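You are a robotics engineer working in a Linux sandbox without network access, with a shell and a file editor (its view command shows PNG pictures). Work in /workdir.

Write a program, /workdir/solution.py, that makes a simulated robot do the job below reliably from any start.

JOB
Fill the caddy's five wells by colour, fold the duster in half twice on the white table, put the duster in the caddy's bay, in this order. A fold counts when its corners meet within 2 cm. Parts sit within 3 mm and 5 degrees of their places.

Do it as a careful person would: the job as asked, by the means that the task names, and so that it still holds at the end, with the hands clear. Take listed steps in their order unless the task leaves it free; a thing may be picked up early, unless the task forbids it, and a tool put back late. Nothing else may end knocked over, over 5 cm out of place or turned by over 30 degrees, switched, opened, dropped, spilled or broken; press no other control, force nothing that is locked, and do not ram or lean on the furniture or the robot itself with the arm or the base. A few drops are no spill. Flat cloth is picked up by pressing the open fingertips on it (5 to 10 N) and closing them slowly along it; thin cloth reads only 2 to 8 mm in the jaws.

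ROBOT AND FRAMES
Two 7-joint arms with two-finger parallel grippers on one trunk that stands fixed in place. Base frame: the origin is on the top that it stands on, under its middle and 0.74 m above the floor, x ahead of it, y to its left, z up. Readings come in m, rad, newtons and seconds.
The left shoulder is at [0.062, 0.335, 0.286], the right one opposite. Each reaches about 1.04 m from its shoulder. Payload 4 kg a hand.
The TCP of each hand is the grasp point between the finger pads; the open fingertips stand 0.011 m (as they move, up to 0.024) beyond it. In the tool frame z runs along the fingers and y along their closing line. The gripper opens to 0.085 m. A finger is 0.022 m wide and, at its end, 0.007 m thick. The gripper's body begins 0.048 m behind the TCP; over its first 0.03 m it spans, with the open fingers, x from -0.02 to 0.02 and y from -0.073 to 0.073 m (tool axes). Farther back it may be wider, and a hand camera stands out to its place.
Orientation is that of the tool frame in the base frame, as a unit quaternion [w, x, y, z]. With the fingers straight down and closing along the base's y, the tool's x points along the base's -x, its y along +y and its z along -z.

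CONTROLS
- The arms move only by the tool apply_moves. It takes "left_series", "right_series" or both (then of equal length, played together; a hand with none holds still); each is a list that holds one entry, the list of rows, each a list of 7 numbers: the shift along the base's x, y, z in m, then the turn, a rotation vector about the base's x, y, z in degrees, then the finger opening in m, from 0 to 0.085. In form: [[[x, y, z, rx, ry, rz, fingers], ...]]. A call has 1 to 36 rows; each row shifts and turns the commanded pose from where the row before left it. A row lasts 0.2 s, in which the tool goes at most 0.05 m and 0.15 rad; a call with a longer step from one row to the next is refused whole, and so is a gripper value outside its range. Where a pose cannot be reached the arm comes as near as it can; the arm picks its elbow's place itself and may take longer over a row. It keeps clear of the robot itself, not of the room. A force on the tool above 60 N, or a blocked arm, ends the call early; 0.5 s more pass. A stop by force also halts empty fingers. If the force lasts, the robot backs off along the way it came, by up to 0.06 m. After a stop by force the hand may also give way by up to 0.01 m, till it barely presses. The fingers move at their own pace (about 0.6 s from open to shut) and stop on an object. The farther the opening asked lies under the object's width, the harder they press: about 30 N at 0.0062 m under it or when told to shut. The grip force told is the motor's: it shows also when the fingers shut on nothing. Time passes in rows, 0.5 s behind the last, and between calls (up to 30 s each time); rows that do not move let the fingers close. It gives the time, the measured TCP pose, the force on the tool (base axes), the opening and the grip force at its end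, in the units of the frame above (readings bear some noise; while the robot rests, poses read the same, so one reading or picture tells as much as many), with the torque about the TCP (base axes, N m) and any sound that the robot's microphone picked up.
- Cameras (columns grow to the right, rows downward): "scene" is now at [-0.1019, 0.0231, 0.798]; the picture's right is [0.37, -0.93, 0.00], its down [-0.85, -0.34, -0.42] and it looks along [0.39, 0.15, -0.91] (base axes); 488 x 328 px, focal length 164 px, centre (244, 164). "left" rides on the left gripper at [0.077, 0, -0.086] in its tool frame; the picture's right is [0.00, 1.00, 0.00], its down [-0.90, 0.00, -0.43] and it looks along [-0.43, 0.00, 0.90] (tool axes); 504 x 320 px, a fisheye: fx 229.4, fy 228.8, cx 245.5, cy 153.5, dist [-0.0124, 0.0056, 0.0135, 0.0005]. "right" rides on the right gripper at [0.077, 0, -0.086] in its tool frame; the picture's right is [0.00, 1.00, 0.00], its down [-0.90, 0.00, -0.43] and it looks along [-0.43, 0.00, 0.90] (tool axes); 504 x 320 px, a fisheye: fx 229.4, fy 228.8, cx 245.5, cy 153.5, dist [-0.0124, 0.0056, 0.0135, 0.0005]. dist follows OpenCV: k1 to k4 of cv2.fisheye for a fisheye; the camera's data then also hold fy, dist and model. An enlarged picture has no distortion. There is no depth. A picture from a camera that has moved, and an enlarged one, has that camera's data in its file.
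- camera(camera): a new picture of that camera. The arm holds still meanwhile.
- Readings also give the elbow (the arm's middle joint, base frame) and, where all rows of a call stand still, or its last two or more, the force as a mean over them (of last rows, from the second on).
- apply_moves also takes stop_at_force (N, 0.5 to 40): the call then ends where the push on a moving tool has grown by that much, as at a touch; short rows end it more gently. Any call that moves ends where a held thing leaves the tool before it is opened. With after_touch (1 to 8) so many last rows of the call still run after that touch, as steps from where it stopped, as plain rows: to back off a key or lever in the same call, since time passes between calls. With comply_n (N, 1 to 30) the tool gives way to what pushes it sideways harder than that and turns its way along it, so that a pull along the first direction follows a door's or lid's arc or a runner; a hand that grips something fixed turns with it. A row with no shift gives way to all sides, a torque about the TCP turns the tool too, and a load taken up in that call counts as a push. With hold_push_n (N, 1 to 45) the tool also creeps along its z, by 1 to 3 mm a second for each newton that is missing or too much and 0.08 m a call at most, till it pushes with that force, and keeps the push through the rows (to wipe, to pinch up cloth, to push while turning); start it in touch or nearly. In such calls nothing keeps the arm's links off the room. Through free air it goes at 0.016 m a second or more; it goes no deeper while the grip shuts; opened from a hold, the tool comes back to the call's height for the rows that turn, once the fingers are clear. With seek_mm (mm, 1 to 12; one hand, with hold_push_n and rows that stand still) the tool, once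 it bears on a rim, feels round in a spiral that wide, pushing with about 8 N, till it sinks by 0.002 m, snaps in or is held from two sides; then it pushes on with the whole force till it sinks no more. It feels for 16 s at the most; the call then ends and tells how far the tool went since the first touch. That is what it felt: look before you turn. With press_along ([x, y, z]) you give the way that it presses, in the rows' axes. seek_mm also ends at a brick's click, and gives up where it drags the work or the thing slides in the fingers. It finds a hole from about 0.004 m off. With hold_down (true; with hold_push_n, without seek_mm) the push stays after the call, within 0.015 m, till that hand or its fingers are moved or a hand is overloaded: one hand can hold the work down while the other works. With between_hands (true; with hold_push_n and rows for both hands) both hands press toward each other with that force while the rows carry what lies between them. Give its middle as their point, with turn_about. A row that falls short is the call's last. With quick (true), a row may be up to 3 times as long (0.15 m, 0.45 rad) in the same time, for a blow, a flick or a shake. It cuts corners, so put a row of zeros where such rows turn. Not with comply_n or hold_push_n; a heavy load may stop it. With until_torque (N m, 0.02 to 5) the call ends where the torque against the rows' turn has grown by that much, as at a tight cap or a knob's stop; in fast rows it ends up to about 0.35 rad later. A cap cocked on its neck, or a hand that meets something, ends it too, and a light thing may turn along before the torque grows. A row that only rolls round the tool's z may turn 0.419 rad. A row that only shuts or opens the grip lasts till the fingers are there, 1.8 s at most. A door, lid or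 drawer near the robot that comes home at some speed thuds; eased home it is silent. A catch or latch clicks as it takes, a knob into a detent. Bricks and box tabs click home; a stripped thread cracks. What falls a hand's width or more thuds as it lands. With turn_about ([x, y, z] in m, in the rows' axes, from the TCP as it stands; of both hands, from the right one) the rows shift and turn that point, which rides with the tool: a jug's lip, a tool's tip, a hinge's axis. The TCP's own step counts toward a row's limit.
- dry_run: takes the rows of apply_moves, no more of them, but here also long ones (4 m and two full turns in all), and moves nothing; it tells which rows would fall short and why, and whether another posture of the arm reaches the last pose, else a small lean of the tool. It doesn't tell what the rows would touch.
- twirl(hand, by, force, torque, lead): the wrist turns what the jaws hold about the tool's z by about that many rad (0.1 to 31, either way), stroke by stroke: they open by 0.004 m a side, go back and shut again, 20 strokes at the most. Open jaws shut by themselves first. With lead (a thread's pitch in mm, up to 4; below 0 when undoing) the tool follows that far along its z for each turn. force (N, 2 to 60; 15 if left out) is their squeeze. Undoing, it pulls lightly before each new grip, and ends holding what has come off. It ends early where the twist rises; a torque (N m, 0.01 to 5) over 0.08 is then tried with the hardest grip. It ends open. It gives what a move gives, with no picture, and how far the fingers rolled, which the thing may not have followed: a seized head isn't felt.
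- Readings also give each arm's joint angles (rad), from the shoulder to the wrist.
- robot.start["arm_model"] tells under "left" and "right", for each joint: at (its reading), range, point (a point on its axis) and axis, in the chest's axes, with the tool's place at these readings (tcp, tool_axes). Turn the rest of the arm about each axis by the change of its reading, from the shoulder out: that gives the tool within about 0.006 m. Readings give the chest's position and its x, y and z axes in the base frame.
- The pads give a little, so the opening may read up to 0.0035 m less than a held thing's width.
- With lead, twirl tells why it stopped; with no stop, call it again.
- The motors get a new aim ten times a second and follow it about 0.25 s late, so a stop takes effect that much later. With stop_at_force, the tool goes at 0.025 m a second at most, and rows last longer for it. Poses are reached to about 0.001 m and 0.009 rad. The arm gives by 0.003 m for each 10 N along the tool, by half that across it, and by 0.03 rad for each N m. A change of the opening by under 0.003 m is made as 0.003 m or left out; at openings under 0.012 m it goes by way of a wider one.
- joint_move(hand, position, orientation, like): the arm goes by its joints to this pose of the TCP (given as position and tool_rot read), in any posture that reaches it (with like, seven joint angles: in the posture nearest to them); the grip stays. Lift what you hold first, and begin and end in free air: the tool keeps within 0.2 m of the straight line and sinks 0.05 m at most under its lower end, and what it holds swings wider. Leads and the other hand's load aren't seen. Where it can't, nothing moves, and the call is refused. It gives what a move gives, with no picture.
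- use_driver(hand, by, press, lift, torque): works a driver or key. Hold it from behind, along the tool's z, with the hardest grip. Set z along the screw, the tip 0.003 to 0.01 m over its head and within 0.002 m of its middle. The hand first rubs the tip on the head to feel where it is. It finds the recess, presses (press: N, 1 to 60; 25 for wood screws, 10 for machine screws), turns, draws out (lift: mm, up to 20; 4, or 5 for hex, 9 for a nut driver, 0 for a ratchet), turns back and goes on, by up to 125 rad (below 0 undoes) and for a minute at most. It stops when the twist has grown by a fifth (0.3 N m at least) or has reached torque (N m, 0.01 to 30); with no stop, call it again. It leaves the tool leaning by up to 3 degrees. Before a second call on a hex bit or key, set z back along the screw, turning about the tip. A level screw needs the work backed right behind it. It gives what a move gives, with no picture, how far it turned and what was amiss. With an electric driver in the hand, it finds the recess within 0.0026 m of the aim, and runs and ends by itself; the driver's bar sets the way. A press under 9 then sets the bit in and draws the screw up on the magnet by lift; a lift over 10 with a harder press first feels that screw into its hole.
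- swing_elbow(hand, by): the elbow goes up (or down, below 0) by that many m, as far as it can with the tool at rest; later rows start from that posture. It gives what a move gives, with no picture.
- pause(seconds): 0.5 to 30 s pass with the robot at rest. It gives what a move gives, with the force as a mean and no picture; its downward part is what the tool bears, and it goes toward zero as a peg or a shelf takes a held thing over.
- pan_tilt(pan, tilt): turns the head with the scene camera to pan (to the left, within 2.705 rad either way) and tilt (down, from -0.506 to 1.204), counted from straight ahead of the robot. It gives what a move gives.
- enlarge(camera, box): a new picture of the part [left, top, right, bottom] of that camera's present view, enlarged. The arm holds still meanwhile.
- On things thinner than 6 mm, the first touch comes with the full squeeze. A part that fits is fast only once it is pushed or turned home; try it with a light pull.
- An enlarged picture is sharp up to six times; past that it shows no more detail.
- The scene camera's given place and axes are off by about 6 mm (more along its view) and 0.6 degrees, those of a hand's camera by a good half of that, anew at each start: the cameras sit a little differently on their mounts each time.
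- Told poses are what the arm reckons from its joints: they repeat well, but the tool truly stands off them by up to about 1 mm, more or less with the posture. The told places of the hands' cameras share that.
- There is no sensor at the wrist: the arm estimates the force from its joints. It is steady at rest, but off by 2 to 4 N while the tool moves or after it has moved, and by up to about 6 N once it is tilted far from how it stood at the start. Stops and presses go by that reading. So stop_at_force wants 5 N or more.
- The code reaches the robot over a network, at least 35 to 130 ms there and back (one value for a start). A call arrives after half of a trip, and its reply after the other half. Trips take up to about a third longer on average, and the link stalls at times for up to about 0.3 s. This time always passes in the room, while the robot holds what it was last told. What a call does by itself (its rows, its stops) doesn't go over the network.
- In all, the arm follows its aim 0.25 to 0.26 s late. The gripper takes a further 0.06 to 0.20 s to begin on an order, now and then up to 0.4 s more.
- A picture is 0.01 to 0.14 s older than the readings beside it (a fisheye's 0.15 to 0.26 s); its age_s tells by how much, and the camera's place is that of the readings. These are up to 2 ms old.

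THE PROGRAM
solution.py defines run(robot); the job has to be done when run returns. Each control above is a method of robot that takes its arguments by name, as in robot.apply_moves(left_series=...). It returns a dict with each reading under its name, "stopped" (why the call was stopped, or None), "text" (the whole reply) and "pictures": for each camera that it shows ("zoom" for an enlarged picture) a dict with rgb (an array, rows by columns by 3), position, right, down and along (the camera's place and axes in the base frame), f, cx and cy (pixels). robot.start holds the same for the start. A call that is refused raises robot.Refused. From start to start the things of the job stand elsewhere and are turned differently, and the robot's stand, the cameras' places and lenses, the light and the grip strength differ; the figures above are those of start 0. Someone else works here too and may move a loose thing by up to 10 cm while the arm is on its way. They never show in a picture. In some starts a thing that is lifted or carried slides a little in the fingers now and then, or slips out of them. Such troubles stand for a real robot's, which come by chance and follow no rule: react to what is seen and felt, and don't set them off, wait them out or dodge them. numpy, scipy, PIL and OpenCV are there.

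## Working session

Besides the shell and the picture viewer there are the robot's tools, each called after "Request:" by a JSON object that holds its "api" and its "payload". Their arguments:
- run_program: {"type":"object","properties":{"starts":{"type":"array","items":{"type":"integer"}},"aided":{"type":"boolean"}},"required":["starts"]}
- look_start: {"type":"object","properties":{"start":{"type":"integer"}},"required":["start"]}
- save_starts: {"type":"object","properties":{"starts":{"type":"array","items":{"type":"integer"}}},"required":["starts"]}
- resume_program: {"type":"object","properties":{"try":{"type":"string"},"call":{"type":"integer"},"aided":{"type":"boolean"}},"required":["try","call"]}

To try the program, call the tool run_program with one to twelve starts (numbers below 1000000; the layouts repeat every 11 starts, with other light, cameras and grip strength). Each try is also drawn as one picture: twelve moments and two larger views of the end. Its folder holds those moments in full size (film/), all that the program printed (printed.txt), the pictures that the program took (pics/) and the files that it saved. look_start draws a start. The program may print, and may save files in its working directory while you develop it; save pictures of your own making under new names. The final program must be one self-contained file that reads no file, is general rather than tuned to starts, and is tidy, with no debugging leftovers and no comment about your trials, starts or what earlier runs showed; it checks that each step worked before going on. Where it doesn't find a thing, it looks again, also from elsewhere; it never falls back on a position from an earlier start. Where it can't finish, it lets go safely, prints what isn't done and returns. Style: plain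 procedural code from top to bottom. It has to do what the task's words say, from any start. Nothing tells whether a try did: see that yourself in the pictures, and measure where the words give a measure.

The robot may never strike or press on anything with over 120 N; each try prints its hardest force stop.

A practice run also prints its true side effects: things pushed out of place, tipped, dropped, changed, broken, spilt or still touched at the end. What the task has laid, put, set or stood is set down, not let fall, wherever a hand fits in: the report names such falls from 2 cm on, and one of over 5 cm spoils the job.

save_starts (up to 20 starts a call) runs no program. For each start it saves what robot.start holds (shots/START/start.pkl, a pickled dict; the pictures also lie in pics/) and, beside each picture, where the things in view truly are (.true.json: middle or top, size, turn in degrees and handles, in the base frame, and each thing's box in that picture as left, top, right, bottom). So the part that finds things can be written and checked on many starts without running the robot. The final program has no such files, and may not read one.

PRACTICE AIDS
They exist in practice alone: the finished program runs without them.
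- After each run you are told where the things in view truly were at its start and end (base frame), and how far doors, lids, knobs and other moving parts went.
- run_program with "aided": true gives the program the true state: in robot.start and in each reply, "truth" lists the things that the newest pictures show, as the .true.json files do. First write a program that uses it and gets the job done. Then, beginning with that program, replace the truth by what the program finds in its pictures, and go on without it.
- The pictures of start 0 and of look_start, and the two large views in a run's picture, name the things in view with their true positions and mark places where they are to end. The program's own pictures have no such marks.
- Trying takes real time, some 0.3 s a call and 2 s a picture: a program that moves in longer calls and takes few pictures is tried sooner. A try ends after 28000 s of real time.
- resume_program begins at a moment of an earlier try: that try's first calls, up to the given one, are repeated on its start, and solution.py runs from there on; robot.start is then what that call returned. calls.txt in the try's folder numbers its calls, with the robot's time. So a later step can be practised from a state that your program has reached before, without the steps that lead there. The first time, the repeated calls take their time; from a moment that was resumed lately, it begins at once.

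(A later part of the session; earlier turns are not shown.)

```bash
cd /workdir && cat src/f_wells.py | sed -n 1,440p
```

```text
# ---------------------------------------------------------------- filling the wells

# Leans of the tool at which a part can be stood on the table, and those that only let it be moved.
STANDING_LEANS = (35, 45, 20, 0, -20, -35, -55, -65, -75)
LYING_LEANS = (90, 75, 60, 105, 120, -90, -105, -120)
HOVER = 0.13  # at this height the fingertips pass over every part


def over_well(part, lean, z):
    """The pose over the part's well: the jaws close across the row, the wrist is on its empty end."""
    row = S["wells"]["blue"] - S["wells"]["purple"]
    return wound(S["near"], make_pose(S["wells"][part["colour"]], z, heading(row), lean, opening=0.0))


def lean_for(part):
    """The least lean at which the arm gets down to the part's well with room to spare."""
    for lean in (12, 18, 24, 30, 35, 40):
        poses = [over_well(part, lean, z) for z in (part["grip"], 0.12)]
        if posture(S["near"], poses)[2].min() > 0.06:
            return lean
    raise Stuck(f"the {part['colour']} well is out of reach")


def tilt_toward(axis, yaw):
    return np.degrees(np.arctan2(axis[:2] @ toward(yaw), axis[2]))


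def grip_pose(hand, part, foot, axis, yaw, lean):
    """The pose that grips the part; on a fallen one, the fingertips stay just off the ground."""
    place = foot + axis * part["grip"]
    if not upright(axis):
        tips = 0.0235 * np.cos(np.radians(lean)) + 0.011 * abs(np.sin(np.radians(lean)))
        place = place - 0.01 * axis + at(toward(yaw) * 0.01 * np.sin(np.radians(lean)), tips + 0.003 - part["radius"])
    opening = 2 * part["radius"] + (0.024 if upright(axis) else 0.016)
    return wound(hand, make_pose(place, place[2], yaw, lean, opening=opening))


def grips(hand, part, foot, axis, leans):
    """Poses that grip the part so that it is upright at one of the tool's leans, the clearest first."""
    outward = heading(foot[:2] - S["shoulder"][hand][:2])
    yaws = outward + np.arange(-150, 151, 15) if upright(axis) else heading(axis) + np.array([0, 180])
    things = obstacles(but=part["colour"], duster=False)
    ways = []
    for yaw, (rank, lean) in itertools.product(yaws, enumerate(leans)):
        lean += tilt_toward(axis, yaw)
        if -58 < lean < 41:
            pose = grip_pose(hand, part, foot, axis, yaw, lean)
            path = np.array([changed(pose, (0, 0, dz)) for dz in (0, 0.04, 0.08, 0.11)])
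            if posture(hand, path)[2].min() > 0.03:
                gap = min(gap_to_things(path, things), gap_to_robot(hand, path).min())
                turning = abs(pose[3] - S["aim"][hand][3]) + abs(wrap(yaw - outward)) + 25 * rank
                if gap > 0.002 and gap_to_table(path).min() > 0.008:
                    ways.append((min(gap, gap_to_things(path, S["heap"]) + 0.01, 0.03) - turning * 2e-5, pose))
    return [pose for _, pose in sorted(ways, key=lambda way: -way[0])]


def holds(hand, part):
    return -0.005 < width(hand) - 2 * part["radius"] < 0.003


def held_at(hand, pose=None):
    """Foot and axis of the part in the jaws, as the hand stands or would stand at pose."""
    pose = measured(hand) if pose is None else pose
    return pose[:3] + axes_of(pose) @ S["held"][0], axes_of(pose) @ S["held"][1]


def look_closely(hand, part):
    """Measures the part anew from where the hand stands; tells how far it is off, or None if it's gone."""
    colour = part["colour"]
    foot, axis = S["loose"][colour]
    middle = foot + axis * middle_of(part)
    pic = look(hand, around(middle, 0.045 if upright(axis) else 0.06, 0, part["height"]))
    if upright(axis):
        score, foot, axis = find_part(pic, part, foot, 0.05)
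    else:
        tilt = np.degrees(np.arccos(axis[2]))
        u, score = climb(lambda u: overlap(pic, part, *placed(part, at(u, middle[2]), u[2], tilt)),
                         [*middle[:2], heading(axis)], [0.003, 0.003, 4])
        foot, axis = placed(part, at(u, middle[2]), u[2], tilt)
    trace("close", colour, score, foot, axis)
    if score > 0.62:
        S["loose"][colour] = foot, axis
        return np.linalg.norm(foot + axis * middle_of(part) - middle)
    score, foot, axis = find_part(look(hand), part, middle, 0.25)
    trace("wide", colour, score, foot, axis)
    if score > 0.35:
        S["loose"][colour] = foot, axis
    else:
        S["ruled out"].append(middle[:2])
        del S["loose"][colour]
    return None


def take(hand, part, poses):
    """Looks at the part from close by and grips it in one of the poses; tells whether the jaws hold it."""
    colour = part["colour"]
    was_upright = upright(S["loose"][colour][1])
    pose = next((pose for pose in poses[:4] if travel(hand, changed(pose, z=HOVER), least=HOVER)), None)
    if pose is None:
        return False
    rest()
    note_parts(look(hand), pose, 0.25, but=colour)
    off = look_closely(hand, part)
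    if off is None or off > 0.025 or upright(S["loose"][colour][1]) != was_upright:
        return False
    foot, axis = S["loose"][colour]
    yaw = pose[3] if was_upright else pose[3] + wrap(2 * (heading(axis) - pose[3])) / 2
    pose = grip_pose(hand, part, foot, axis, yaw, pose[4])
    above = changed(pose, z=HOVER)
    if gap_to_things(np.linspace(above, pose, 5), obstacles(but=colour, duster=False)) < 0:
        return False
    S["aim"][hand] = measured(hand)
    down = move(hand, above, changed(pose, z=part["height"] + 0.03)) and move(hand, pose, pose, stop_at_force=12)
    rest()
    if down and was_upright:
        pic = look(hand, around(foot, 0.03, 0, part["height"]))
        xy, score = climb(lambda u: overlap(pic, part, at(u, foot[2]), UP), foot[:2], [0.002, 0.002])
        trace("between", score, xy - foot[:2])
        down = score > 0.5 and np.linalg.norm(xy - foot[:2]) < 0.009
    if down:
        move(hand, changed(pose, opening=2 * part["radius"] + 0.004), changed(pose, opening=0.0))
        rest()
    trace("grip", down, width(hand), measured(hand)[:3] - pose[:3])
    if not (down and holds(hand, part)):
        grip(hand, pose[6])
        move(hand, changed(S["aim"][hand], z=above[2]))
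        return False
    axes = measured_axes(hand)
    S["held"] = axes.T @ (foot - S["now"][hand + "_position"]) * [1, 0, 1], unit(axes.T @ axis * [1, 0, 1])
    del S["loose"][colour]
    S["ruled out"].clear()
    return True


def lowest_hang(part):
    """How far under the TCP the part's foot may slide before the jaws lose it."""
    return max(top for top, radius, _, _ in part["shape"] if radius > 850 * part["radius"]) / 1000 + 0.005


def lost(hand, part):
    """Tells whether the part has left the jaws, and if so looks where it has come to rest."""
    if holds(hand, part):
        return False
    trace("slipped", part["colour"], measured(hand))
    now = S["aim"][hand]
    move(hand, changed(now, opening=0.06), changed(now, z=max(now[2], 0.16), opening=0.06))
    rest(1.5)
    note_parts(look(hand), now, 0.3)
    return True


def refit_held(hand, part):
    """Measures how the part has slid and turned in the jaws; tells whether it still sits well."""
    foot, axis = held_at(hand)
    now, axes = measured(hand), measured_axes(hand)
    pic = look(hand, np.concatenate([around(p, 0.03, p[2], p[2]) for p in (foot - 0.04 * axis, foot + part["height"] * axis)]))

    def moved(u):
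        turn = Rotation.from_rotvec(axes[:, 1] * np.radians(u[1])).as_matrix()
        return now[:3] + turn @ (foot - axis * u[0] - now[:3]), turn @ axis

    def match(u):
        return overlap(pic, part, *moved(u)) - 0.002 * abs(u[1])

    slides = np.arange(0, 0.045, 0.005)
    u, score = climb(match, max(itertools.product(slides, range(-30, 31, 10)), key=match), [0.002, 3])
    v, straight = climb(lambda v: match([v[0], 0]), [max(slides, key=lambda slide: match([slide, 0]))], [0.002])
    trace("held", u, score, v, straight)
    if abs(u[1]) < 4 or score < straight + 0.08:
        u = [v[0], 0]
    foot, axis = moved(u)
    S["held"] = axes.T @ (foot - now[:3]), axes.T @ axis
    return u[1] == 0 and u[0] < 0.016


def carry(hand, part, goal):
    """Takes the part in the jaws to goal, low and slowly; tells whether it is still there."""
    hang, now = lowest_hang(part), S["aim"][hand]
    move(hand, changed(now, z=max(now[2] + 0.02, hang + 0.012)), step=0.02)
    for _ in range(2):
        if not holds(hand, part) or travel(hand, goal, load=hang, least=hang + 0.012, step=0.025):
            break
        raise_elbow(hand)
    rest()
    if lost(hand, part):
        return False
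    if np.abs(S["aim"][hand] - goal)[:3].max() > 0.02:
        raise Stuck(f"there is no clear way for the {part['name']}")
    return True


def draw_from_wall(part):
    """Rolls a part that lies against a wall of the caddy away from it, between open fingers just over the wall."""
    hand = S["near"]
    foot, axis = S["loose"][part["colour"]]
    middle, inward = foot + axis * middle_of(part), toward(heading(axis) + 90)
    inward = inward * np.sign(inward @ (bay_frame()[0] - middle[:2])) * (1 if ground(middle) else -1)
    for lean, turn in itertools.product((0, 15, -15, 30, -30), (0, 180)):
        pose = grip_pose(hand, part, foot, axis, heading(axis) + turn, lean)
        pose[2] += WELL_TOP - ground(middle) - 0.0015
        path = np.array([changed(pose, z=HOVER), pose, changed(pose, inward * 0.05)])
        if fits(hand, path, S["tall"]) and travel(hand, path[0], least=HOVER):
            if move(hand, changed(pose, (0, 0, 0.02))) and move(hand, pose, stop_at_force=8):
                move(hand, path[2], step=0.004, stop_at_force=15)
            rest(1.0)
            move(hand, changed(S["aim"][hand], z=HOVER))
            return True
    return False


def nudge(part):
    """Pushes a part that can't be gripped toward open table with shut fingers; tells whether there was a way."""
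    foot, axis = S["loose"][part["colour"]]
    middle, things = (foot + axis * middle_of(part))[:2], obstacles(but=part["colour"], duster=False)
    near = np.vstack([things[:, :3], robot_feet(), [[S["edge"], middle[1], 0.05]]])

    def room(way):
        return (np.linalg.norm(middle + 0.09 * way - near[:, :2], axis=1) - near[:, 2]).min()

    for way, hand, lean in itertools.product(sorted(CIRCLE, key=lambda way: -room(way))[:24], HANDS, (0, 20, 35)):
        behind = middle - way * (part["radius"] + 0.016 + abs(axis[:2] @ way) * part["height"] / 2)
        for yaw in heading(way) + np.array([180, 90, -90, 0]):
            pose = wound(hand, make_pose(behind + 0.024 * np.sin(np.radians(lean)) * toward(yaw), 0.03, yaw, lean, opening=0.0))
            path = np.array([changed(pose, z=HOVER), pose, changed(pose, 0.05 * way), changed(pose, 0.1 * way)])
            if fits(hand, path, things, gap=0.002):
                park(other(hand))
                if travel(hand, path[0], least=HOVER):
                    trace("nudge", hand, path[1], way)
                    if move(hand, changed(pose, z=0.06)) and move(hand, pose, stop_at_force=8):
                        move(hand, path[3], step=0.004, stop_at_force=10)
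                    move(hand, changed(S["aim"][hand], z=HOVER))
                    return True
    return False


def release(hand, part):
    grip(hand, 2 * part["radius"] + 0.014)
    move(hand, changed(S["aim"][hand], z=max(S["aim"][hand][2], part["height"] + 0.05)))


def free_spots(near):
    """Places on the open table, the roomiest and nearest first."""
    spots = np.array(list(itertools.product(np.arange(0.16, S["edge"] - 0.1, 0.04), np.arange(-0.24, 0.25, 0.04))))
    things = obstacles()
    room = (np.linalg.norm(spots[:, None] - things[:, :2], axis=2) - things[:, 2]).min(1)
    cost = np.linalg.norm(spots - near[:2], axis=1) - 5 * np.minimum(room, 0.08)
    return [spots[k] for k in np.argsort(cost) if room[k] > 0.035]


def choose_grip(part, foot, axis):
    """The hand and poses that bring the part furthest: to its well, else upright, else to another place."""
    hands = (S["near"], other(S["near"]))
    options = [("well", hands[0], [lean_for(part)])] if upright(axis) else []
    options += [(aim, hand, leans) for aim, leans in (("stand", STANDING_LEANS), ("lay", LYING_LEANS)) for hand in hands]
    for aim, hand, leans in options:
        poses = grips(hand, part, foot, axis, leans)
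        if poses:
            return aim, hand, poses
    return None, None, []


def set_aside(hand, part, stand):
    """Sets the part in the jaws down on the open table, upright or flat, where it is better to take."""
    now = measured(hand)
    tilt = tilt_toward(held_at(hand)[1], now[3])
    lean = now[4] - tilt + (0 if stand else 90 * np.sign(tilt))
    things = obstacles()
    options = itertools.product(free_spots(now), sorted(range(-150, 151, 30), key=abs))
    for spot, turn in sorted(options, key=lambda option: abs(lean * np.sin(np.radians(option[1]))) > 35):
        pose = wound(hand, make_pose(spot, 0, heading(spot - S["shoulder"][hand][:2]) + turn, lean, opening=0.0))
        foot, axis = held_at(hand, pose)
        pose[:3] += at(spot, 0 if stand else part["radius"]) - foot
        foot, axis = held_at(hand, pose)
        path = np.array([changed(pose, (0, 0, dz), opening=0.06) for dz in (0, 0.05, 0.1)])
        next_leans = [lean_for(part)] if stand else STANDING_LEANS
        if fits(hand, path, things) and gap_to_table(path).min() > 0.008 and grips(S["near"], part, foot, axis, next_leans):
            break
    else:
        raise Stuck(f"there is no room to set the {part['name']} down")
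    if carry(hand, part, changed(pose, z=max(pose[2] + 0.03, lowest_hang(part) + 0.015))):
        refit_held(hand, part)
        pose[4] -= np.clip(tilt_toward(held_at(hand)[1], pose[3]), -25, 25) if stand else 0
        foot, axis = held_at(hand, pose)
        pose[2] += (0 if stand else part["radius"]) - foot[2]
        foot, axis = held_at(hand, pose)
        move(hand, changed(pose, z=max(pose[2] + 0.012, S["aim"][hand][2])), changed(pose, (0, 0, 0.012)), step=0.02)
        move(hand, changed(pose, (0, 0, -0.01)), step=0.003, stop_at_force=6)
        release(hand, part)
        S["loose"][part["colour"]] = foot, axis


def match_in_well(pic, part, well, z=WELL_FLOOR):
    wall = part["radius"] * 1000 + 4.5
    sunk = dict(part, shape=((18, wall, wall, LABEL),) + tuple(row for row in part["shape"] if row[0] > 18))
    return overlap(pic, sunk, at(well, z), UP)


def seated(part):
    """Whether the near hand's camera shows the part standing on its well's floor."""
    well = S["wells"][part["colour"]]
    pic = look(S["near"], around(well, 0.04, 0, part["height"] + 0.02))
    down, perched = (match_in_well(pic, part, well, z) for z in (WELL_FLOOR, WELL_FLOOR + 0.012))
    trace("seated", down, perched)
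    return down > max(perched, 0.55) or down > max(perched + 0.12, 0.45)


def found_in_well(part):
    """Looks from the side whether a part that is missing stands in its well."""
    if not view(S["near"], at(S["wells"][part["colour"]], 0.03), 0.25, 35, (0, 30, -30, 60, -60)):
        return False
    refind_wells(look(S["near"]))
    return seated(part)


def follow_caddy(pic):
    """Measures anew where the filled caddy stands, by the parts in its wells; tells whether they showed."""
    wells = np.array([S["wells"][part["colour"]] for part in PARTS])
    middle = wells.mean(0)

    def moved(u):
        return middle + u[:2] + turned(wells - middle, u[2])

    def match(u):
        return np.mean(sorted(match_in_well(pic, part, well) for part, well in zip(PARTS, moved(u)))[2:])

    starts = [np.zeros(3)]
    if match(starts[0]) > 0.55:
        trace("caddy stays", match(starts[0]))
        return True
    for part, well in zip(PARTS, wells):
        _, _, stats, centres = cv2.connectedComponentsWithStats((colour_map(pic, part["colour"]) > 0.5).astype(np.uint8))
        for index in 1 + np.argsort(-stats[1:, cv2.CC_STAT_AREA])[:2]:
            xy = on_level(pic, centres[index], middle_of(part))[:2]
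            starts += [np.append(xy - middle - turned(well - middle, turn), turn) for turn in range(-30, 31, 5)]
    u, score = climb(match, max(starts, key=match), [0.003, 0.003, 1.5])
    trace("caddy", match(starts[0]), u, score)
    if score > 0.55:
        S["wells"] = {part["colour"]: well for part, well in zip(PARTS, moved(u))}
    return score > 0.55


def follow_well(part):
    """Measures the part's well from over it and moves the others with it; tells whether it was where expected."""
    hand, well = S["near"], S["wells"][part["colour"]]
    xy, score = find_well(look(hand, around(well, 0.035, 0, WELL_TOP)), part, well, 0.012)
    trace("well", score, xy, xy - well)
    if score > 0.25:
        S["wells"] = {colour: place + xy - well for colour, place in S["wells"].items()}
        return True
    move(hand, changed(S["aim"][hand], z=0.22), step=0.025)
    rest()
    refind_wells(look(hand))
    return False


def put_in_well(part):
    """Carries the part in the jaws to its well and sets it in."""
    hand, colour = S["near"], part["colour"]
    lean = measured(hand)[4] - tilt_toward(held_at(hand)[1], measured(hand)[3])
    for _ in range(3):
        if not carry(hand, part, over_well(part, lean, lowest_hang(part) + WELL_TOP + 0.025)):
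            return
        ready = follow_well(part)
        if ready:
            break
    if not (refit_held(hand, part) and ready):
        set_aside(hand, part, True)
        return
    well = S["wells"][colour]
    S["aim"][hand] = measured(hand)
    above = changed(S["aim"][hand], at(well, WELL_TOP + 0.012) - held_at(hand)[0])
    move(hand, above, above, step=0.02)
    if lost(hand, part):
        return
    for _ in range(3):
        off = well - held_at(hand)[0][:2]
        trace("above", off)
        if np.linalg.norm(off) < 0.0004:
            break
        move(hand, changed(S["aim"][hand], (*off * 0.8, -0.002)))
    move(hand, changed(S["aim"][hand], (0, 0, WELL_FLOOR - held_at(hand)[0][2])), step=0.003, stop_at_force=7)
    trace("down", held_at(hand)[0] - at(well, 0), S["now"]["stopped"], S["now"][hand + "_force"])
    for search in ({}, {"seek_mm": 4}):
        if held_at(hand)[0][2] > 0.014 and holds(hand, part):
            play({hand: np.array([S["aim"][hand]] * 3)}, hold_push_n=8, press_along=[0, 0, -1], **search)
            trace("push", search, held_at(hand)[0] - at(well, 0), S["now"]["text"][-200:])
    if held_at(hand)[0][2] > 0.017 and holds(hand, part):
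        set_aside(hand, part, True)
        return
    well = held_at(hand)[0][:2]
    release(hand, part)
    rest()
    S["wells"][colour] = well
    if seated(part):
        S["filled"].add(colour)
    else:
        S["loose"][colour] = placed(part, at(well, 0.04), 0, 30)


def fill_wells():
    for part in PARTS:
        colour = part["colour"]
        for attempt in range(14):
            if attempt and colour not in S["loose"] and found_in_well(part):
                S["filled"].add(colour)
                break
            if colour not in S["loose"]:
                survey([part])
            if colour not in S["loose"]:
                S["ruled out"].clear()
                continue
            if not upright(S["loose"][colour][1]) and not study_fallen(part):
                del S["loose"][colour]
                continue
            aim, hand, poses = choose_grip(part, *S["loose"][colour])
            trace("plan", colour, aim, hand)
            if aim is None:
                if not any(shift(part) for shift in ((nudge, draw_from_wall) if attempt % 3 == 2 else (draw_from_wall, nudge))):
                    raise Stuck(f"the {part['name']} can't be gripped where it is")
                continue
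            park(other(hand))
            if take(hand, part, poses):
                if aim == "well":
                    put_in_well(part)
                else:
                    set_aside(hand, part, aim == "stand")
            if colour in S["filled"]:
                survey([])
                break
        else:
            raise Stuck(f"the {part['name']} did not get into its well")
```

```bash
cd /workdir && cat dev/ed.py dev/e3.py dev/lib.py dev/seq.py dev/resume.py dev/c6.py; sed -n 1,80p dev/fake.py; cat dev/q6.py; cat build.sh; ls runs | tail -30
```

```text
def sub(path, old, new, count=1):
    path='/workdir/src/'+path if '/' not in path else path
    s=open(path).read()
    assert s.count(old)>=1, (path, old[:60])
    open(path,'w').write(s.replace(old,new,count))
def between(path, a, b, new):
    path='/workdir/src/'+path if '/' not in path else path
    s=open(path).read(); i=s.index(a); j=s.index(b,i) if b else len(s)
    open(path,'w').write(s[:i]+new+s[j:])
B,G,H,I,F,Z='b_arm.py','g_duster.py','h_cloth.py','i_fold.py','f_wells.py','z_run.py'
exec(open('/workdir/dev/fake.py').read())
def resume(f):
    S.clear(); S.update(pickle.load(open('/workdir/runs/'+f,'rb')))
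def seen_of(d,k):
    pic,t=loadpk('/workdir/runs/%s/s%02d.pk'%(d,k)); return map_duster(pic,MAP[duster_patch(pic,MAP,0.002)],0.002)
import json,glob,pickle,os,sys
for f in sorted(glob.glob('/workdir/src/*.py')): exec(compile(open(f).read(),f,'exec'))
def reset():
    S['mount']={c:np.zeros(6) for c in ('left','right','scene')}; S['white']={}
reset()
def load(png,camera=None):
    j=json.load(open(png[:-4]+'.json')); j['rgb']=cv2.imread(png)[:,:,::-1].copy()
    camera=camera or ('scene' if j['position'][2]>0.75 else 'left')
    return prepare(j,camera)
def save(name,im):
    if im.dtype!=np.uint8: im=(np.clip(im,0,1)*255).astype(np.uint8)
    cv2.imwrite('/workdir/pics/'+name+'.png',im[:,:,::-1] if im.ndim==3 else im)
def grid(ims,cols):
    H=max(i.shape[0] for i in ims);W=max(i.shape[1] for i in ims)
    cols=min(cols,len(ims));rows=(len(ims)+cols-1)//cols
    m=np.zeros((rows*H,cols*W,3),np.uint8)
    for k,i in enumerate(ims):
        if i.dtype!=np.uint8: i=(np.clip(i,0,1)*255).astype(np.uint8)
        if i.ndim==2: i=np.dstack([i]*3)
        r,c=divmod(k,cols);m[r*H:r*H+i.shape[0],c*W:c*W+i.shape[1]]=i
    return m
def trace(*a): pass
def loadpk(f):
    tag,pic,t,white=pickle.load(open(f,'rb'))
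    S['white'][pic['camera']]=white; pose=pic['pose']
    p=prepare({k:v for k,v in pic.items() if k not in HUES},pic['camera']); p['pose']=pose; return p,t
import sys,re,glob,os
dirs=[]
for a in sys.argv[1:]: dirs+=sorted([os.path.basename(d) for d in glob.glob('/workdir/runs/'+a+'*')],key=lambda d:(d[:3],int(d.split('start')[1])))
for d in dirs:
    out=[]
    for l in open(f'/workdir/runs/{d}/log.txt'):
        m=re.search(r'TRUE (\d+) seen .*\]\] ([\d.None]+) dist (.*)',l)
        if m:
            out.append(f"| {m[1]}:{m[2]}"); last=l
        elif 'variants' in l: out.append(l.split()[1]+' V'+''.join(l.split()[-2:]))
        elif '] round' in l:
            f=l.split('round ')[1][0]; s=''.join(w[0] for w in re.findall(r"'(\w+)'",l)).upper()
            out.append((f'N{f}' if f!='0' else '')+s)
            if f!='0' or len(s)==4:
                c=eval(re.search(r'(\[\[.*\]\])',last)[1]); ds=eval(last.split('dist ')[1]); out.append('z'+'.'.join(str(q[2]) for q in c)+('' if f=='0' else ' d%d,%d'%tuple(ds[:2]) if f=='1' else ' d%d'%ds[-1]))
        elif 'in bay' in l: out.append('INBAY d%d'%eval(last.split('dist ')[1])[-1])
        elif '] sites' in l:
            ss=re.findall(r"\], -?\d+, '?(\w+)'?, (\w+), -?\d+\)",l); sp=re.search(r'\)\] (\S+)',l)[1]
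            out.append('+'.join(('c' if c=='True' else 'h')+(a if a!='None' else '') for a,c in ss)+('' if sp=='None' else '/%d'%(float(sp)*1000))+('^' if 'OVER' in l else ''))
        elif '] iron' in l: out.append('iron')
        elif '] uncurl' in l: out.append('unc%d'%l.count('array'))
        elif '] stretch' in l: out.append('str%d'%(float(l.split()[3])*1000))
        elif '] lack' in l: out.append('L%d'%(float(l.split()[3])*1000))
        elif '] fold ' in l: out.append('FOLD'+l.split()[-1])
        elif '] unwind' in l: out.append('UW')
        elif '] slide' in l: out.append('SLIDE')
        elif 'clamp' in l: out.append('cl'+l.split()[3][3:])
        elif 'raised' in l: out.append('BAY')
        elif 'STOP' in l: out.append('STOP('+('drop' if 'left the tool' in l else 'force' if 'force' in l else '?')+')')
        elif 'pinched' in l:
            w=[float(x) for x in re.findall(r', ([\d.]+)\)',l)]
            out.append('P'+','.join('%d'%round(x*1e4) for x in w))
        elif 'laid False' in l: out.append('LAIDX')
        elif 'hard to park' in l: out.append('PARK')
        elif 'END' in l: out.append(l.split()[1]+' wall %d cpu %d'%(float(l.split()[4]),float(l.split()[6])))
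    print(d,' '.join(o for o in out if o)); print()

# ---- practice only: go on from a saved state
def restore(robot):
    import glob, pickle
    for f in ["/workdir/runs/" + r for r in open("/workdir/dev/states.txt").read().split()]:
        try: d = pickle.load(open(f, "rb"))
        except Exception: continue
        n = d.get("now")
        if n and abs(n["time_s"] - robot.start["time_s"]) < 4 and all(np.allclose(n[h + "_position"], robot.start[h + "_position"], atol=0.002) for h in HANDS):
            S.clear(); S.update(d); S["robot"] = robot; S["now"] = robot.start
            _T["n"] = d["calls"]; trace("restored", f)
            return
    raise RuntimeError("no state at %s" % robot.start["time_s"])
def run(robot):
    restore(robot)
    try:
        experiment()
    except Stuck as trouble:
        print("Not done:", trouble)
def true_corners():
    return np.array(_T["truth"]["duster"]["own_corners"])
def shot(tag, camera="scene", points=None):
    if points is None and camera == "scene": points = [[x, y, 0] for x in (0.03, 0.5) for y in (-0.33, 0.33)]
    pic = look(camera, points)
    _T["k"] = _T.get("k", 0) + 1
    cv2.imwrite("s%02d_%s.png" % (_T["k"], tag), pic["rgb"][:, :, ::-1])
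    t = _T["truth"].get("duster", {})
    trace("shot", _T["k"], tag, t.get("own_corners"), t.get("lies_open"), t.get("top_z"))
    import pickle
    pickle.dump((tag, {k: v for k, v in pic.items() if k not in ("hsv", "balanced")}, t, S["white"].get(camera)), open("s%02d.pk" % _T["k"], "wb"))
    return pic
def adopt(robot, f):
    import pickle
    d = pickle.load(open("/workdir/runs/" + f + "/end.pkl", "rb"))
    S.clear(); S.update(d); S["robot"] = robot; S["now"] = robot.start
    rest()
    for h in HANDS:
        S["aim"][h] = make_pose((0, 0), 0, 0, opening=S["now"][h + "_width"] if S["now"][h + "_width"] > 0.012 and S["now"][h + "_grip_force"] < 5 else 0.0); resync(h)
def run(robot):
    names = open("/workdir/dev/states.txt").read().split()
    if names[0] == "adopt": adopt(robot, names[1])
    else: restore(robot)
    try:
        experiment()
    except Stuck as trouble:
        print("Not done:", trouble)
def experiment():
    import json
    Q = json.load(open("/workdir/dev/P.json")); trace(Q)
    if "edges" not in S: S["edges"] = [(np.array([0.49, 0.0]), 180), (np.array([0.27, -0.45]), 90)]
    _T["glances"] = True
    exec(Q.get("code", ""), globals())
    _T["cloth"] = _T["t"]; globals()["_CAP"] = Q.get("cap", 260)
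    _fold_duster()
def no_spread(seen): raise Stuck("would spread")
__name__='x'
exec(open('/workdir/dev/tv.py').read())
import time
np.set_printoptions(precision=3,suppress=True,linewidth=200)
def trace(*a):
    if a[0] not in('pinched',): print('   ',*a)
def in_reach(p): return True
def play(paths,**k):
    for h,p in paths.items():
        rows=np.array(rows_of(S['aim'][h],p)); assert np.linalg.norm(rows[:,:3],axis=1).max()<0.05 and np.linalg.norm(rows[:,3:6],axis=1).max()<8.6,rows
        S['aim'][h]=p[-1].copy()
    return True
def rest(*a): pass
def unmoved(s): return True
def raise_elbow(h): pass
def width(h): return 0.0035
def peek(*a): pass
def follow_caddy(p): return False
def look(h,pts=None): return None
def state(d):
    S.clear(); S.update(pickle.load(open('/workdir/runs/'+d+'/wells.pkl','rb'))); S.update({"heap": np.zeros((0, 4)), "tried": [], "shares": [], "laid by": [], "touch-ups": 0,'variant':1}); S['now']['stopped']=None
    S["edges"] = [(np.array([S["edge"]-0.22, 0.45]), -90)] if S["wall"] else [(np.array([S["edge"], 0.0]), 180), (np.array([S["edge"]-0.22, -0.5 if S["edge"]<0.46 else -0.4]), 90)]
    for h in HANDS: S['aim'][h]=parked(h)
def rect(back_mid,way,length,depth):
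    half=length/2*left_of(way); return back_mid+np.array([-half,half,half-depth*way,-half-depth*way])
def glance(*a): pass
def side_peek(): pass
def dragged(c,o): return c
exec(open('/workdir/dev/fake.py').read())
def creases_of(seen,tips):
    m=[{"spot":(a+b)/2,"inward":left_of(unit(b-a))} for a,b in zip(tips,np.roll(tips,-1,axis=0))]
    return sorted(zip(m,m[2:]),key=lambda pair: abs(pair[0]["inward"][0]))
for d in sys.argv[1:]:
    state(d); print(d,S['edge'],S['wall'],bay_frame()[0])
    way=toward(S['edges'][0][1]); t0=time.time()
    sheet=rect(S['edges'][0][0]+0.335*way,way,SIDE,SIDE)
    plan=plan_first_fold(None,[{'tip':t} for t in sheet]); print(' fold1',plan and len(plan['stops']),round(time.time()-t0,1)); t0=time.time()
    if not plan: continue
    print([{h[0]:p[3:6].round().tolist() for h,p in s.items()} for s in plan['stops'][1::2]])
    mid=np.mean([p[:2] for p in plan['stops'][-1].values()],axis=0)
    strip=rect(mid+0.01*plan['way'],plan['way'],SIDE,SIDE/2)
    strip=slide_to_brink(None, strip, S['edges'][-1], ends_of_strip(strip), lambda tips: plan_second_fold(tips, 55)); print(' slide',strip is not None,round(time.time()-t0,1)); t0=time.time()
    if strip is None: continue
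    park(*HANDS)
    plan=plan_second_fold(strip); print(' fold2',plan['hand'],[p.round(3).tolist() for p in over_the_fold(plan,strip,strip)[::4]],round(time.time()-t0,1)); t0=time.time()
    done=second_fold(None,strip,plan); park(*HANDS)
    pack=rect(strip.mean(0),done['way'],SIDE/2,SIDE/2)
    for closed in (0,1):
        for h in HANDS: S['aim'][h]=parked(h)
        tips=slide_to_brink(None, pack, S['edges'][0], holds_on_pack(pack, closed), lambda tips: plan_carry(tips, closed, 45)); print(' slide',tips is not None,round(time.time()-t0,1)); t0=time.time()
        if tips is None: continue
        plan=plan_carry(tips,closed); print(plan['reach'][-1],plan['lift'][-1]); park(*HANDS)
        print(carry_to_bay(None,tips,closed,plan),round(time.time()-t0,1))
#!/bin/bash
cd /workdir; cat src/*.py $@ dev/hook.py > solution.py; python3 -m py_compile solution.py && wc -l solution.py
074_start27
074_start28
074_start29
074_start31
074_start33
074_start34
074_start36
074_start37
074_start38
074_start39
075_start25
076_start26
077_start26
078_start26
079_start26
080_start26
081_start26
082_start26
083_start40
083_start41
083_start42
083_start43
083_start44
083_start45
083_start46
083_start47
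083_start48
083_start49
083_start50
083_start52
```

```bash
cd /workdir && grep -n "hard to park" -B3 -A3 runs/083_start*/log.txt | cut -c1-260 | head -80; grep -c "hard to park" runs/07[0-9]*/log.txt | grep -v ":0"; python3 dev/f2.py 083 | head -40; cat dev/f2.py
```

```text
runs/083_start40/log.txt-320-[711 1154s] NOTE ['left hand out of reach, approached as far as the arm can: row 3 (row 3: the arm would meet the other arm; short by 0.015 m and 0.0 rad)']
runs/083_start40/log.txt-321-[713 1154s] DRY left hand would fall short: row 1 (row 1: the arm would meet the other arm; short by 0.035 m and 0.017 rad; another posture of the arm reaches the last pose)
runs/083_start40/log.txt-322-[714 1154s] DRY left hand would fall short: row 1 (row 1: the arm would meet the other arm; short by 0.035 m and 0.017 rad; another posture of the arm reaches the last pose)
runs/083_start40/log.txt:323:[714 1154s] hard to park left [  0.0915  -0.2165   0.1062 -38.0287  -0.2539  -0.0336   0.045 ]
runs/083_start40/log.txt-324-[715 1155s] NOTE ['left hand out of reach, approached as far as the arm can: row 1 (row 1: the arm would meet the other arm; short by 0.037 m and 0.0 rad)']
runs/083_start40/log.txt-325-[719 1162s] TRUE 11 seen [[46, 70, 1], [349, 98, 1], [377, -209, 4], [66, -236, 1]] 0.99 dist [304, 307, 308, 312, 433, 438]
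runs/083_start40/log.txt-326-[719 1162s] round 0 0.9981 ['flat', 'flat', 'flat', 'flat']
--
runs/083_start41/log.txt-1-[1 2s] NOTE ['left hand out of reach, approached as far as the arm can: row 3 (row 3: joint 6 at its end (1 is at the shoulder); short by 0.022 m and 0.0 rad)']
runs/083_start41/log.txt:2:[1 2s] hard to park left [   0.5387   -0.066     0.368  -179.9995    0.2292    0.2292    0.085 ]
runs/083_start41/log.txt-3-[2 3s] NOTE ['left hand out of reach, approached as far as the arm can: row 1 (row 1: joint 6 at its end (1 is at the shoulder); short by 0.029 m and 0.0 rad)']
runs/083_start41/log.txt-4-[9 17s] leaflet [  0.37  -0.43 188.  ] 0.8021 [  0.3995  -0.4534 187.9861] 0.404
runs/083_start41/log.txt-5-[9 17s] table 0.6125 True
--
runs/083_start41/log.txt-183-[388 638s] pinched [('left', 0.0262, 0.0021), ('right', 0.0254, 0.0023)] 10
runs/083_start41/log.txt-184-[390 645s] laid True [0.0021, 0.0023] 
runs/083_start41/log.txt-185-[392 652s] laid True [0.0021, 0.0023] 
runs/083_start41/log.txt:186:[402 672s] hard to park right [ 0.5306 -0.115   0.155  45.5385 -0.1604  0.6784  0.07  ]
runs/083_start41/log.txt-187-[407 679s] TRUE 9 seen [[542, 175, 2], [250, 164, 1], [233, -131, 1], [541, -128, 10]] 0.98 dist [292, 295, 303, 308, 412, 435]
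runs/083_start41/log.txt-188-[407 679s] round 0 0.9846 ['flat', 'flat', 'flat', 'rough']
runs/083_start41/log.txt-189-[407 679s] iron [array([0.2326, 0.181 ])]
--
runs/083_start41/log.txt-209-[478 800s] pinched [('right', 0.0253, 0.0023), ('left', 0.0255, 0.0023)] 10
runs/083_start41/log.txt-210-[480 809s] laid True [0.0021, 0.0023] 
runs/083_start41/log.txt-211-[482 817s] laid True [0.0021, 0.0023] 
runs/083_start41/log.txt:212:[492 838s] hard to park left [ 0.5146  0.1276  0.155  45.3876 -0.3708  0.5898  0.07  ]
runs/083_start41/log.txt-213-[497 844s] TRUE 13 seen [[535, 105, 2], [551, 414, 1], [247, 439, 1], [236, 130, 10]] 0.96 dist [300, 305, 309, 309, 424, 441]
runs/083_start41/log.txt-214-[497 844s] round 0 0.9736 ['flat', 'flat', 'flat', 'flat']
runs/083_start41/log.txt-215-[497 844s] lack 0.0176 [0.2914 0.3049 0.2975 0.3007]
--
runs/083_start41/log.txt-255-[586 982s] pinched [('left', 0.0264, 0.0044), ('right', 0.0253, 0.0027)] 10
runs/083_start41/log.txt-256-[588 989s] laid True [0.0021, 0.0027] 
runs/083_start41/log.txt-257-[590 996s] laid True [0.0021, 0.0027] 
runs/083_start41/log.txt:258:[600 1015s] hard to park right [ 0.5284 -0.1136  0.155  45.5392 -0.0717  0.467   0.07  ]
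runs/083_start41/log.txt-259-[605 1023s] TRUE 22 seen [[536, 176, 5], [230, 169, 1], [229, -133, 4], [534, -127, 9]] 0.97 dist [302, 303, 305, 306, 424, 436]
runs/083_start41/log.txt-260-[605 1023s] round 0 0.9685 ['flat', 'flat', 'flat', 'flat']
runs/083_start41/log.txt-261-[605 1023s] lack 0.0123 [0.3028 0.297  0.2995 0.2967]
--
runs/083_start43/log.txt-151-[314 503s] laid True [0.0023, 0.0023] 
runs/083_start43/log.txt-152-[316 510s] laid True [0.0023, 0.0023] 
runs/083_start43/log.txt-153-[324 525s] elbow right [ 0.1955 -0.2524  0.6768] [0.306, -0.399, 0.621]
runs/083_start43/log.txt:154:[328 538s] hard to park left [  0.5419   0.1188   0.1542 134.9743  -0.3567  10.8286   0.07  ]
runs/083_start43/log.txt-155-[333 545s] TRUE 6 seen [[557, 134, 2], [539, -176, 1], [239, -180, 1], [252, 122, 22]] 0.99 dist [300, 303, 306, 311, 414, 447]
runs/083_start43/log.txt-156-[333 545s] round 0 1.0393 ['flat', 'rough', 'flat', 'rough']
runs/083_start43/log.txt-157-[333 545s] iron [array([ 0.551, -0.18 ]), array([0.2408, 0.1347])]
--
runs/083_start43/log.txt-251-[567 952s] laid True [0.0023, 0.0023] 
runs/083_start43/log.txt-252-[569 959s] laid True [0.0023, 0.0023] 
runs/083_start43/log.txt-253-[577 973s] elbow left [0.2868 0.2391 0.6286] [0.325, 0.318, 0.6131]
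runs/083_start43/log.txt:254:[580 981s] hard to park left [  0.5335   0.1368   0.155  -45.2832  -0.1148  -0.5729   0.07  ]
runs/083_start43/log.txt-255-[585 988s] TRUE 25 seen [[249, 150, 2], [557, 163, 3], [562, -146, 1], [255, -144, 3]] 0.98 dist [294, 307, 308, 309, 431, 431]
runs/083_start43/log.txt-256-[585 988s] round 0 1.0294 ['rough', 'flat', 'flat', 'flat']
runs/083_start43/log.txt-257-[585 988s] iron [array([ 0.2649, -0.1549])]
--
runs/083_start46/log.txt-175-[344 594s] NOTE ['right hand out of reach, approached as far as the arm can: row 2 (row 2: the arm would meet the other arm; short by 0.008 m and 0.0 rad)']
runs/083_start46/log.txt-176-[352 609s] NOTE ['right hand out of reach, approached as far as the arm can: row 5 (row 5: the arm would meet the other arm; short by 0.015 m and 0.0 rad)']
runs/083_start46/log.txt-177-[352 609s] elbow left [0.272  0.1976 0.6245] [0.346, 0.2951, 0.5931]
runs/083_start46/log.txt:178:[353 611s] hard to park left [   0.4999    0.0543    0.155  -105.2747   -0.1126   -0.2301    0.07  ]
runs/083_start46/log.txt:179:[355 619s] hard to park right [  0.3803   0.2559   0.1135  29.6676  -0.0543 -10.1028   0.03  ]
runs/083_start46/log.txt-180-[356 620s] NOTE ['right hand out of reach, approached as far as the arm can: row 3 (row 3: joint 4 at its end (1 is at the shoulder); short by 0.006 m and 0.0 rad)']
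runs/083_start46/log.txt-181-[357 623s] STOP joint_move stopped (right hand): the force on the tool passed its limit at 60 N (the readings are from after the stop); the commanded pose is now the measured on
runs/083_start46/log.txt-182-[358 625s] STOP joint_move stopped (right hand): the arm was blocked; the commanded pose is now the measured one
--
runs/083_start46/log.txt-186-[360 625s] plan 0.3029 -26.8997 [ 0. -1.] [0.38  0.152] {'left': array([-107.6303,    0.    ,    0.    ]), 'right': array([162.3697,   0.    ,   0.    ])}
runs/083_start46/log.txt-187-[360 625s] sites [([0.287, -0.07], 75, 'C', True, -3), ([0.52, 0.049], 165, 'C', True, -3)] 0.228 0 (0,) OVER
runs/083_start46/log.txt-188-[364 631s] STOP apply_moves stopped in row 2 (right hand): the arm was blocked; the commanded pose is now the measured one
runs/083_start46/log.txt:189:[364 631s] hard to park right [ 0.4711  0.0316  0.3079 24.2568 19.8008 12.7469  0.03  ]
runs/083_start46/log.txt-190-[365 632s] NOTE ['right hand out of reach, approached as far as the arm can: row 1 (row 1: joint 6 at its end (1 is at the shoulder); short by 0.003 m and 0.0 rad)']
runs/083_start46/log.txt-191-[366 634s] STOP joint_move stopped (right hand): the arm was blocked (forearm on something outside); the commanded pose is now the measured one
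runs/083_start46/log.txt-192-[367 635s] STOP joint_move stopped (right hand): the arm was blocked; the commanded pose is now the measured one
--
runs/083_start46/log.txt-199-[371 635s] DRY left hand would fall short: row 25, 26 (row 25: the arm would meet the other arm; short by 0.012 m and 0.07 rad; no clear posture reaches the last pose from here; it does with the tool turned by [-0.0
runs/083_start46/log.txt-200-[372 635s] DRY left hand would fall short: row 29, 30 (row 29: the arm would meet the other arm; short by 0.024 m and 0.017 rad; no clear posture reaches the last pose from here; it does with the tool turned by [-0.
runs/083_start46/log.txt-201-[376 641s] STOP apply_moves stopped in row 2 (right hand): the force on the tool passed its limit at 60 N (the readings are from after the stop); the commanded pose is now the me
runs/083_start46/log.txt:202:[376 641s] hard to park right [ 0.4849 -0.0106  0.3621 20.7055 19.0912 12.1445  0.03  ]
runs/083_start46/log.txt-203-[377 642s] NOTE ['right hand out of reach, approached as far as the arm can: row 1 (row 1: joint 6 at its end (1 is at the shoulder); short by 0.038 m and 0.0 rad)']
runs/083_start46/log.txt-204-[378 644s] STOP joint_move stopped (right hand): the arm was blocked (forearm on something outside); the commanded pose is now the measured one
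runs/083_start46/log.txt-205-[379 645s] STOP joint_move stopped (right hand): the arm was blocked; the commanded pose is now the measured one
--
runs/083_start46/log.txt-211-[382 645s] DRY left hand would fall short: row 22 (row 22: the arm would meet the other arm; short by 0.034 m and 0.087 rad; no clear posture reaches the last pose from here; it does with the tool turned by [0.017, 
runs/072_start13/log.txt:6
runs/072_start19/log.txt:4
runs/074_start27/log.txt:2
runs/074_start36/log.txt:1
runs/079_start26/log.txt:1
083_start40 55 0 55 w 0.0032 bite [17. 19.] est 16.0 far [-291. -288.] est [-294. -292.] | end lo [-292. -290.] top [-287. -284.] short 6 across 3 z [6 8]
083_start44 55 0 55 w 0.0033 bite [16. 17.] est 16.0 far [-296. -293.] est [-298. -296.] | end lo [-296. -293.] top [-296. -291.] short 1 across -13 z [ 4 15]
083_start45 55 0 55 w 0.003 bite [15. 20.] est 13.0 far [-296. -292.] est [-299. -297.] | end lo [-296. -294.] top [-293. -304.] short -4 across -5 z [7 5]
083_start47 55 0 55 w 0.0029 bite [16. 19.] est 16.0 far [-294. -291.] est [-296. -295.] | end lo [-294. -292.] top [-289. -287.] short 5 across -1 z [13 13]
083_start48 55 0 55 w 0.0025 bite [11. 19.] est 15.0 far [-298. -294.] est [-298. -298.] | end lo [-300. -296.] top [-273. -282.] short 21 across 8 z [ 5 13]
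083_start49 55 0 55 w 0.0031 bite [14. 20.] est 14.0 far [-296. -290.] est [-298. -297.] | end lo [-296. -295.] top [-290. -302.] short -0 across 1 z [12  4]
083_start50 55 0 55 w 0.0036 bite [14. 19.] est 21.0 far [-294. -290.] est [-293. -292.] | end lo [-295. -290.] top [-285. -281.] short 9 across -3 z [19 18]
083_start52 55 0 55 w 0.0032 bite [16. 17.] est 23.0 far [-291. -285.] est [-294. -292.] | end lo [-293. -291.] top [-272. -285.] short 14 across -14 z [5 5]
import re,glob,sys,numpy as np
np.set_printoptions(precision=0,suppress=True,linewidth=200)
for d in sorted(sum([glob.glob('/workdir/runs/%s*'%a) for a in sys.argv[1:]],[])):
    L=open(d+'/log.txt').read().split('\n')
    for i,l in enumerate(L):
        if '] second' not in l: continue
        m=re.search(r'second (\w+) \[(.*?)\] \[(.*?)\] (.*)',l); spot,out=(np.array(x.split(),float) for x in (m[2],m[3])); side=np.array([-out[1],out[0]])
        T=[(x.split()[4],np.array(eval(re.search(r'(\[\[.*\]\])',x)[1]))) for x in L[i:i+30] if 'TRUE' in x][:5]
        R=[np.array(eval(re.search(r'(\[\[.*\]\])',x)[1]))*1000 for x in L[i:i+30] if 'refit' in x][:2]
        if len(T)<5 or len(R)<2: print(d[-11:],'incomplete'); continue
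        c=T[2][1]; o=np.argsort(c[:,:2]@out); lo,top=o[:2],o[2:]
        f=lambda c,k,w: (c[k,:2]-spot*1000)@w
        e=T[4][1]
        print(d[-11:],m[4],'w',[x.split()[-1] for x in L[i:i+9] if '] taken' in x][0],'bite',f(c,top,out),'est',np.sort((R[0]-spot*1000)@out)[2:].mean().round(),'far',f(T[3][1],lo,out),'est',np.sort((R[1]-spot*1000)@out)[:2],
          '| end lo',f(e,lo,out),'top',f(e,top,out),'short %.0f'%(f(e,top,out).mean()-f(e,lo,out).mean()),'across %.0f'%(f(e,top,side).mean()-f(e,lo,side).mean()),'z',e[top,2])
```

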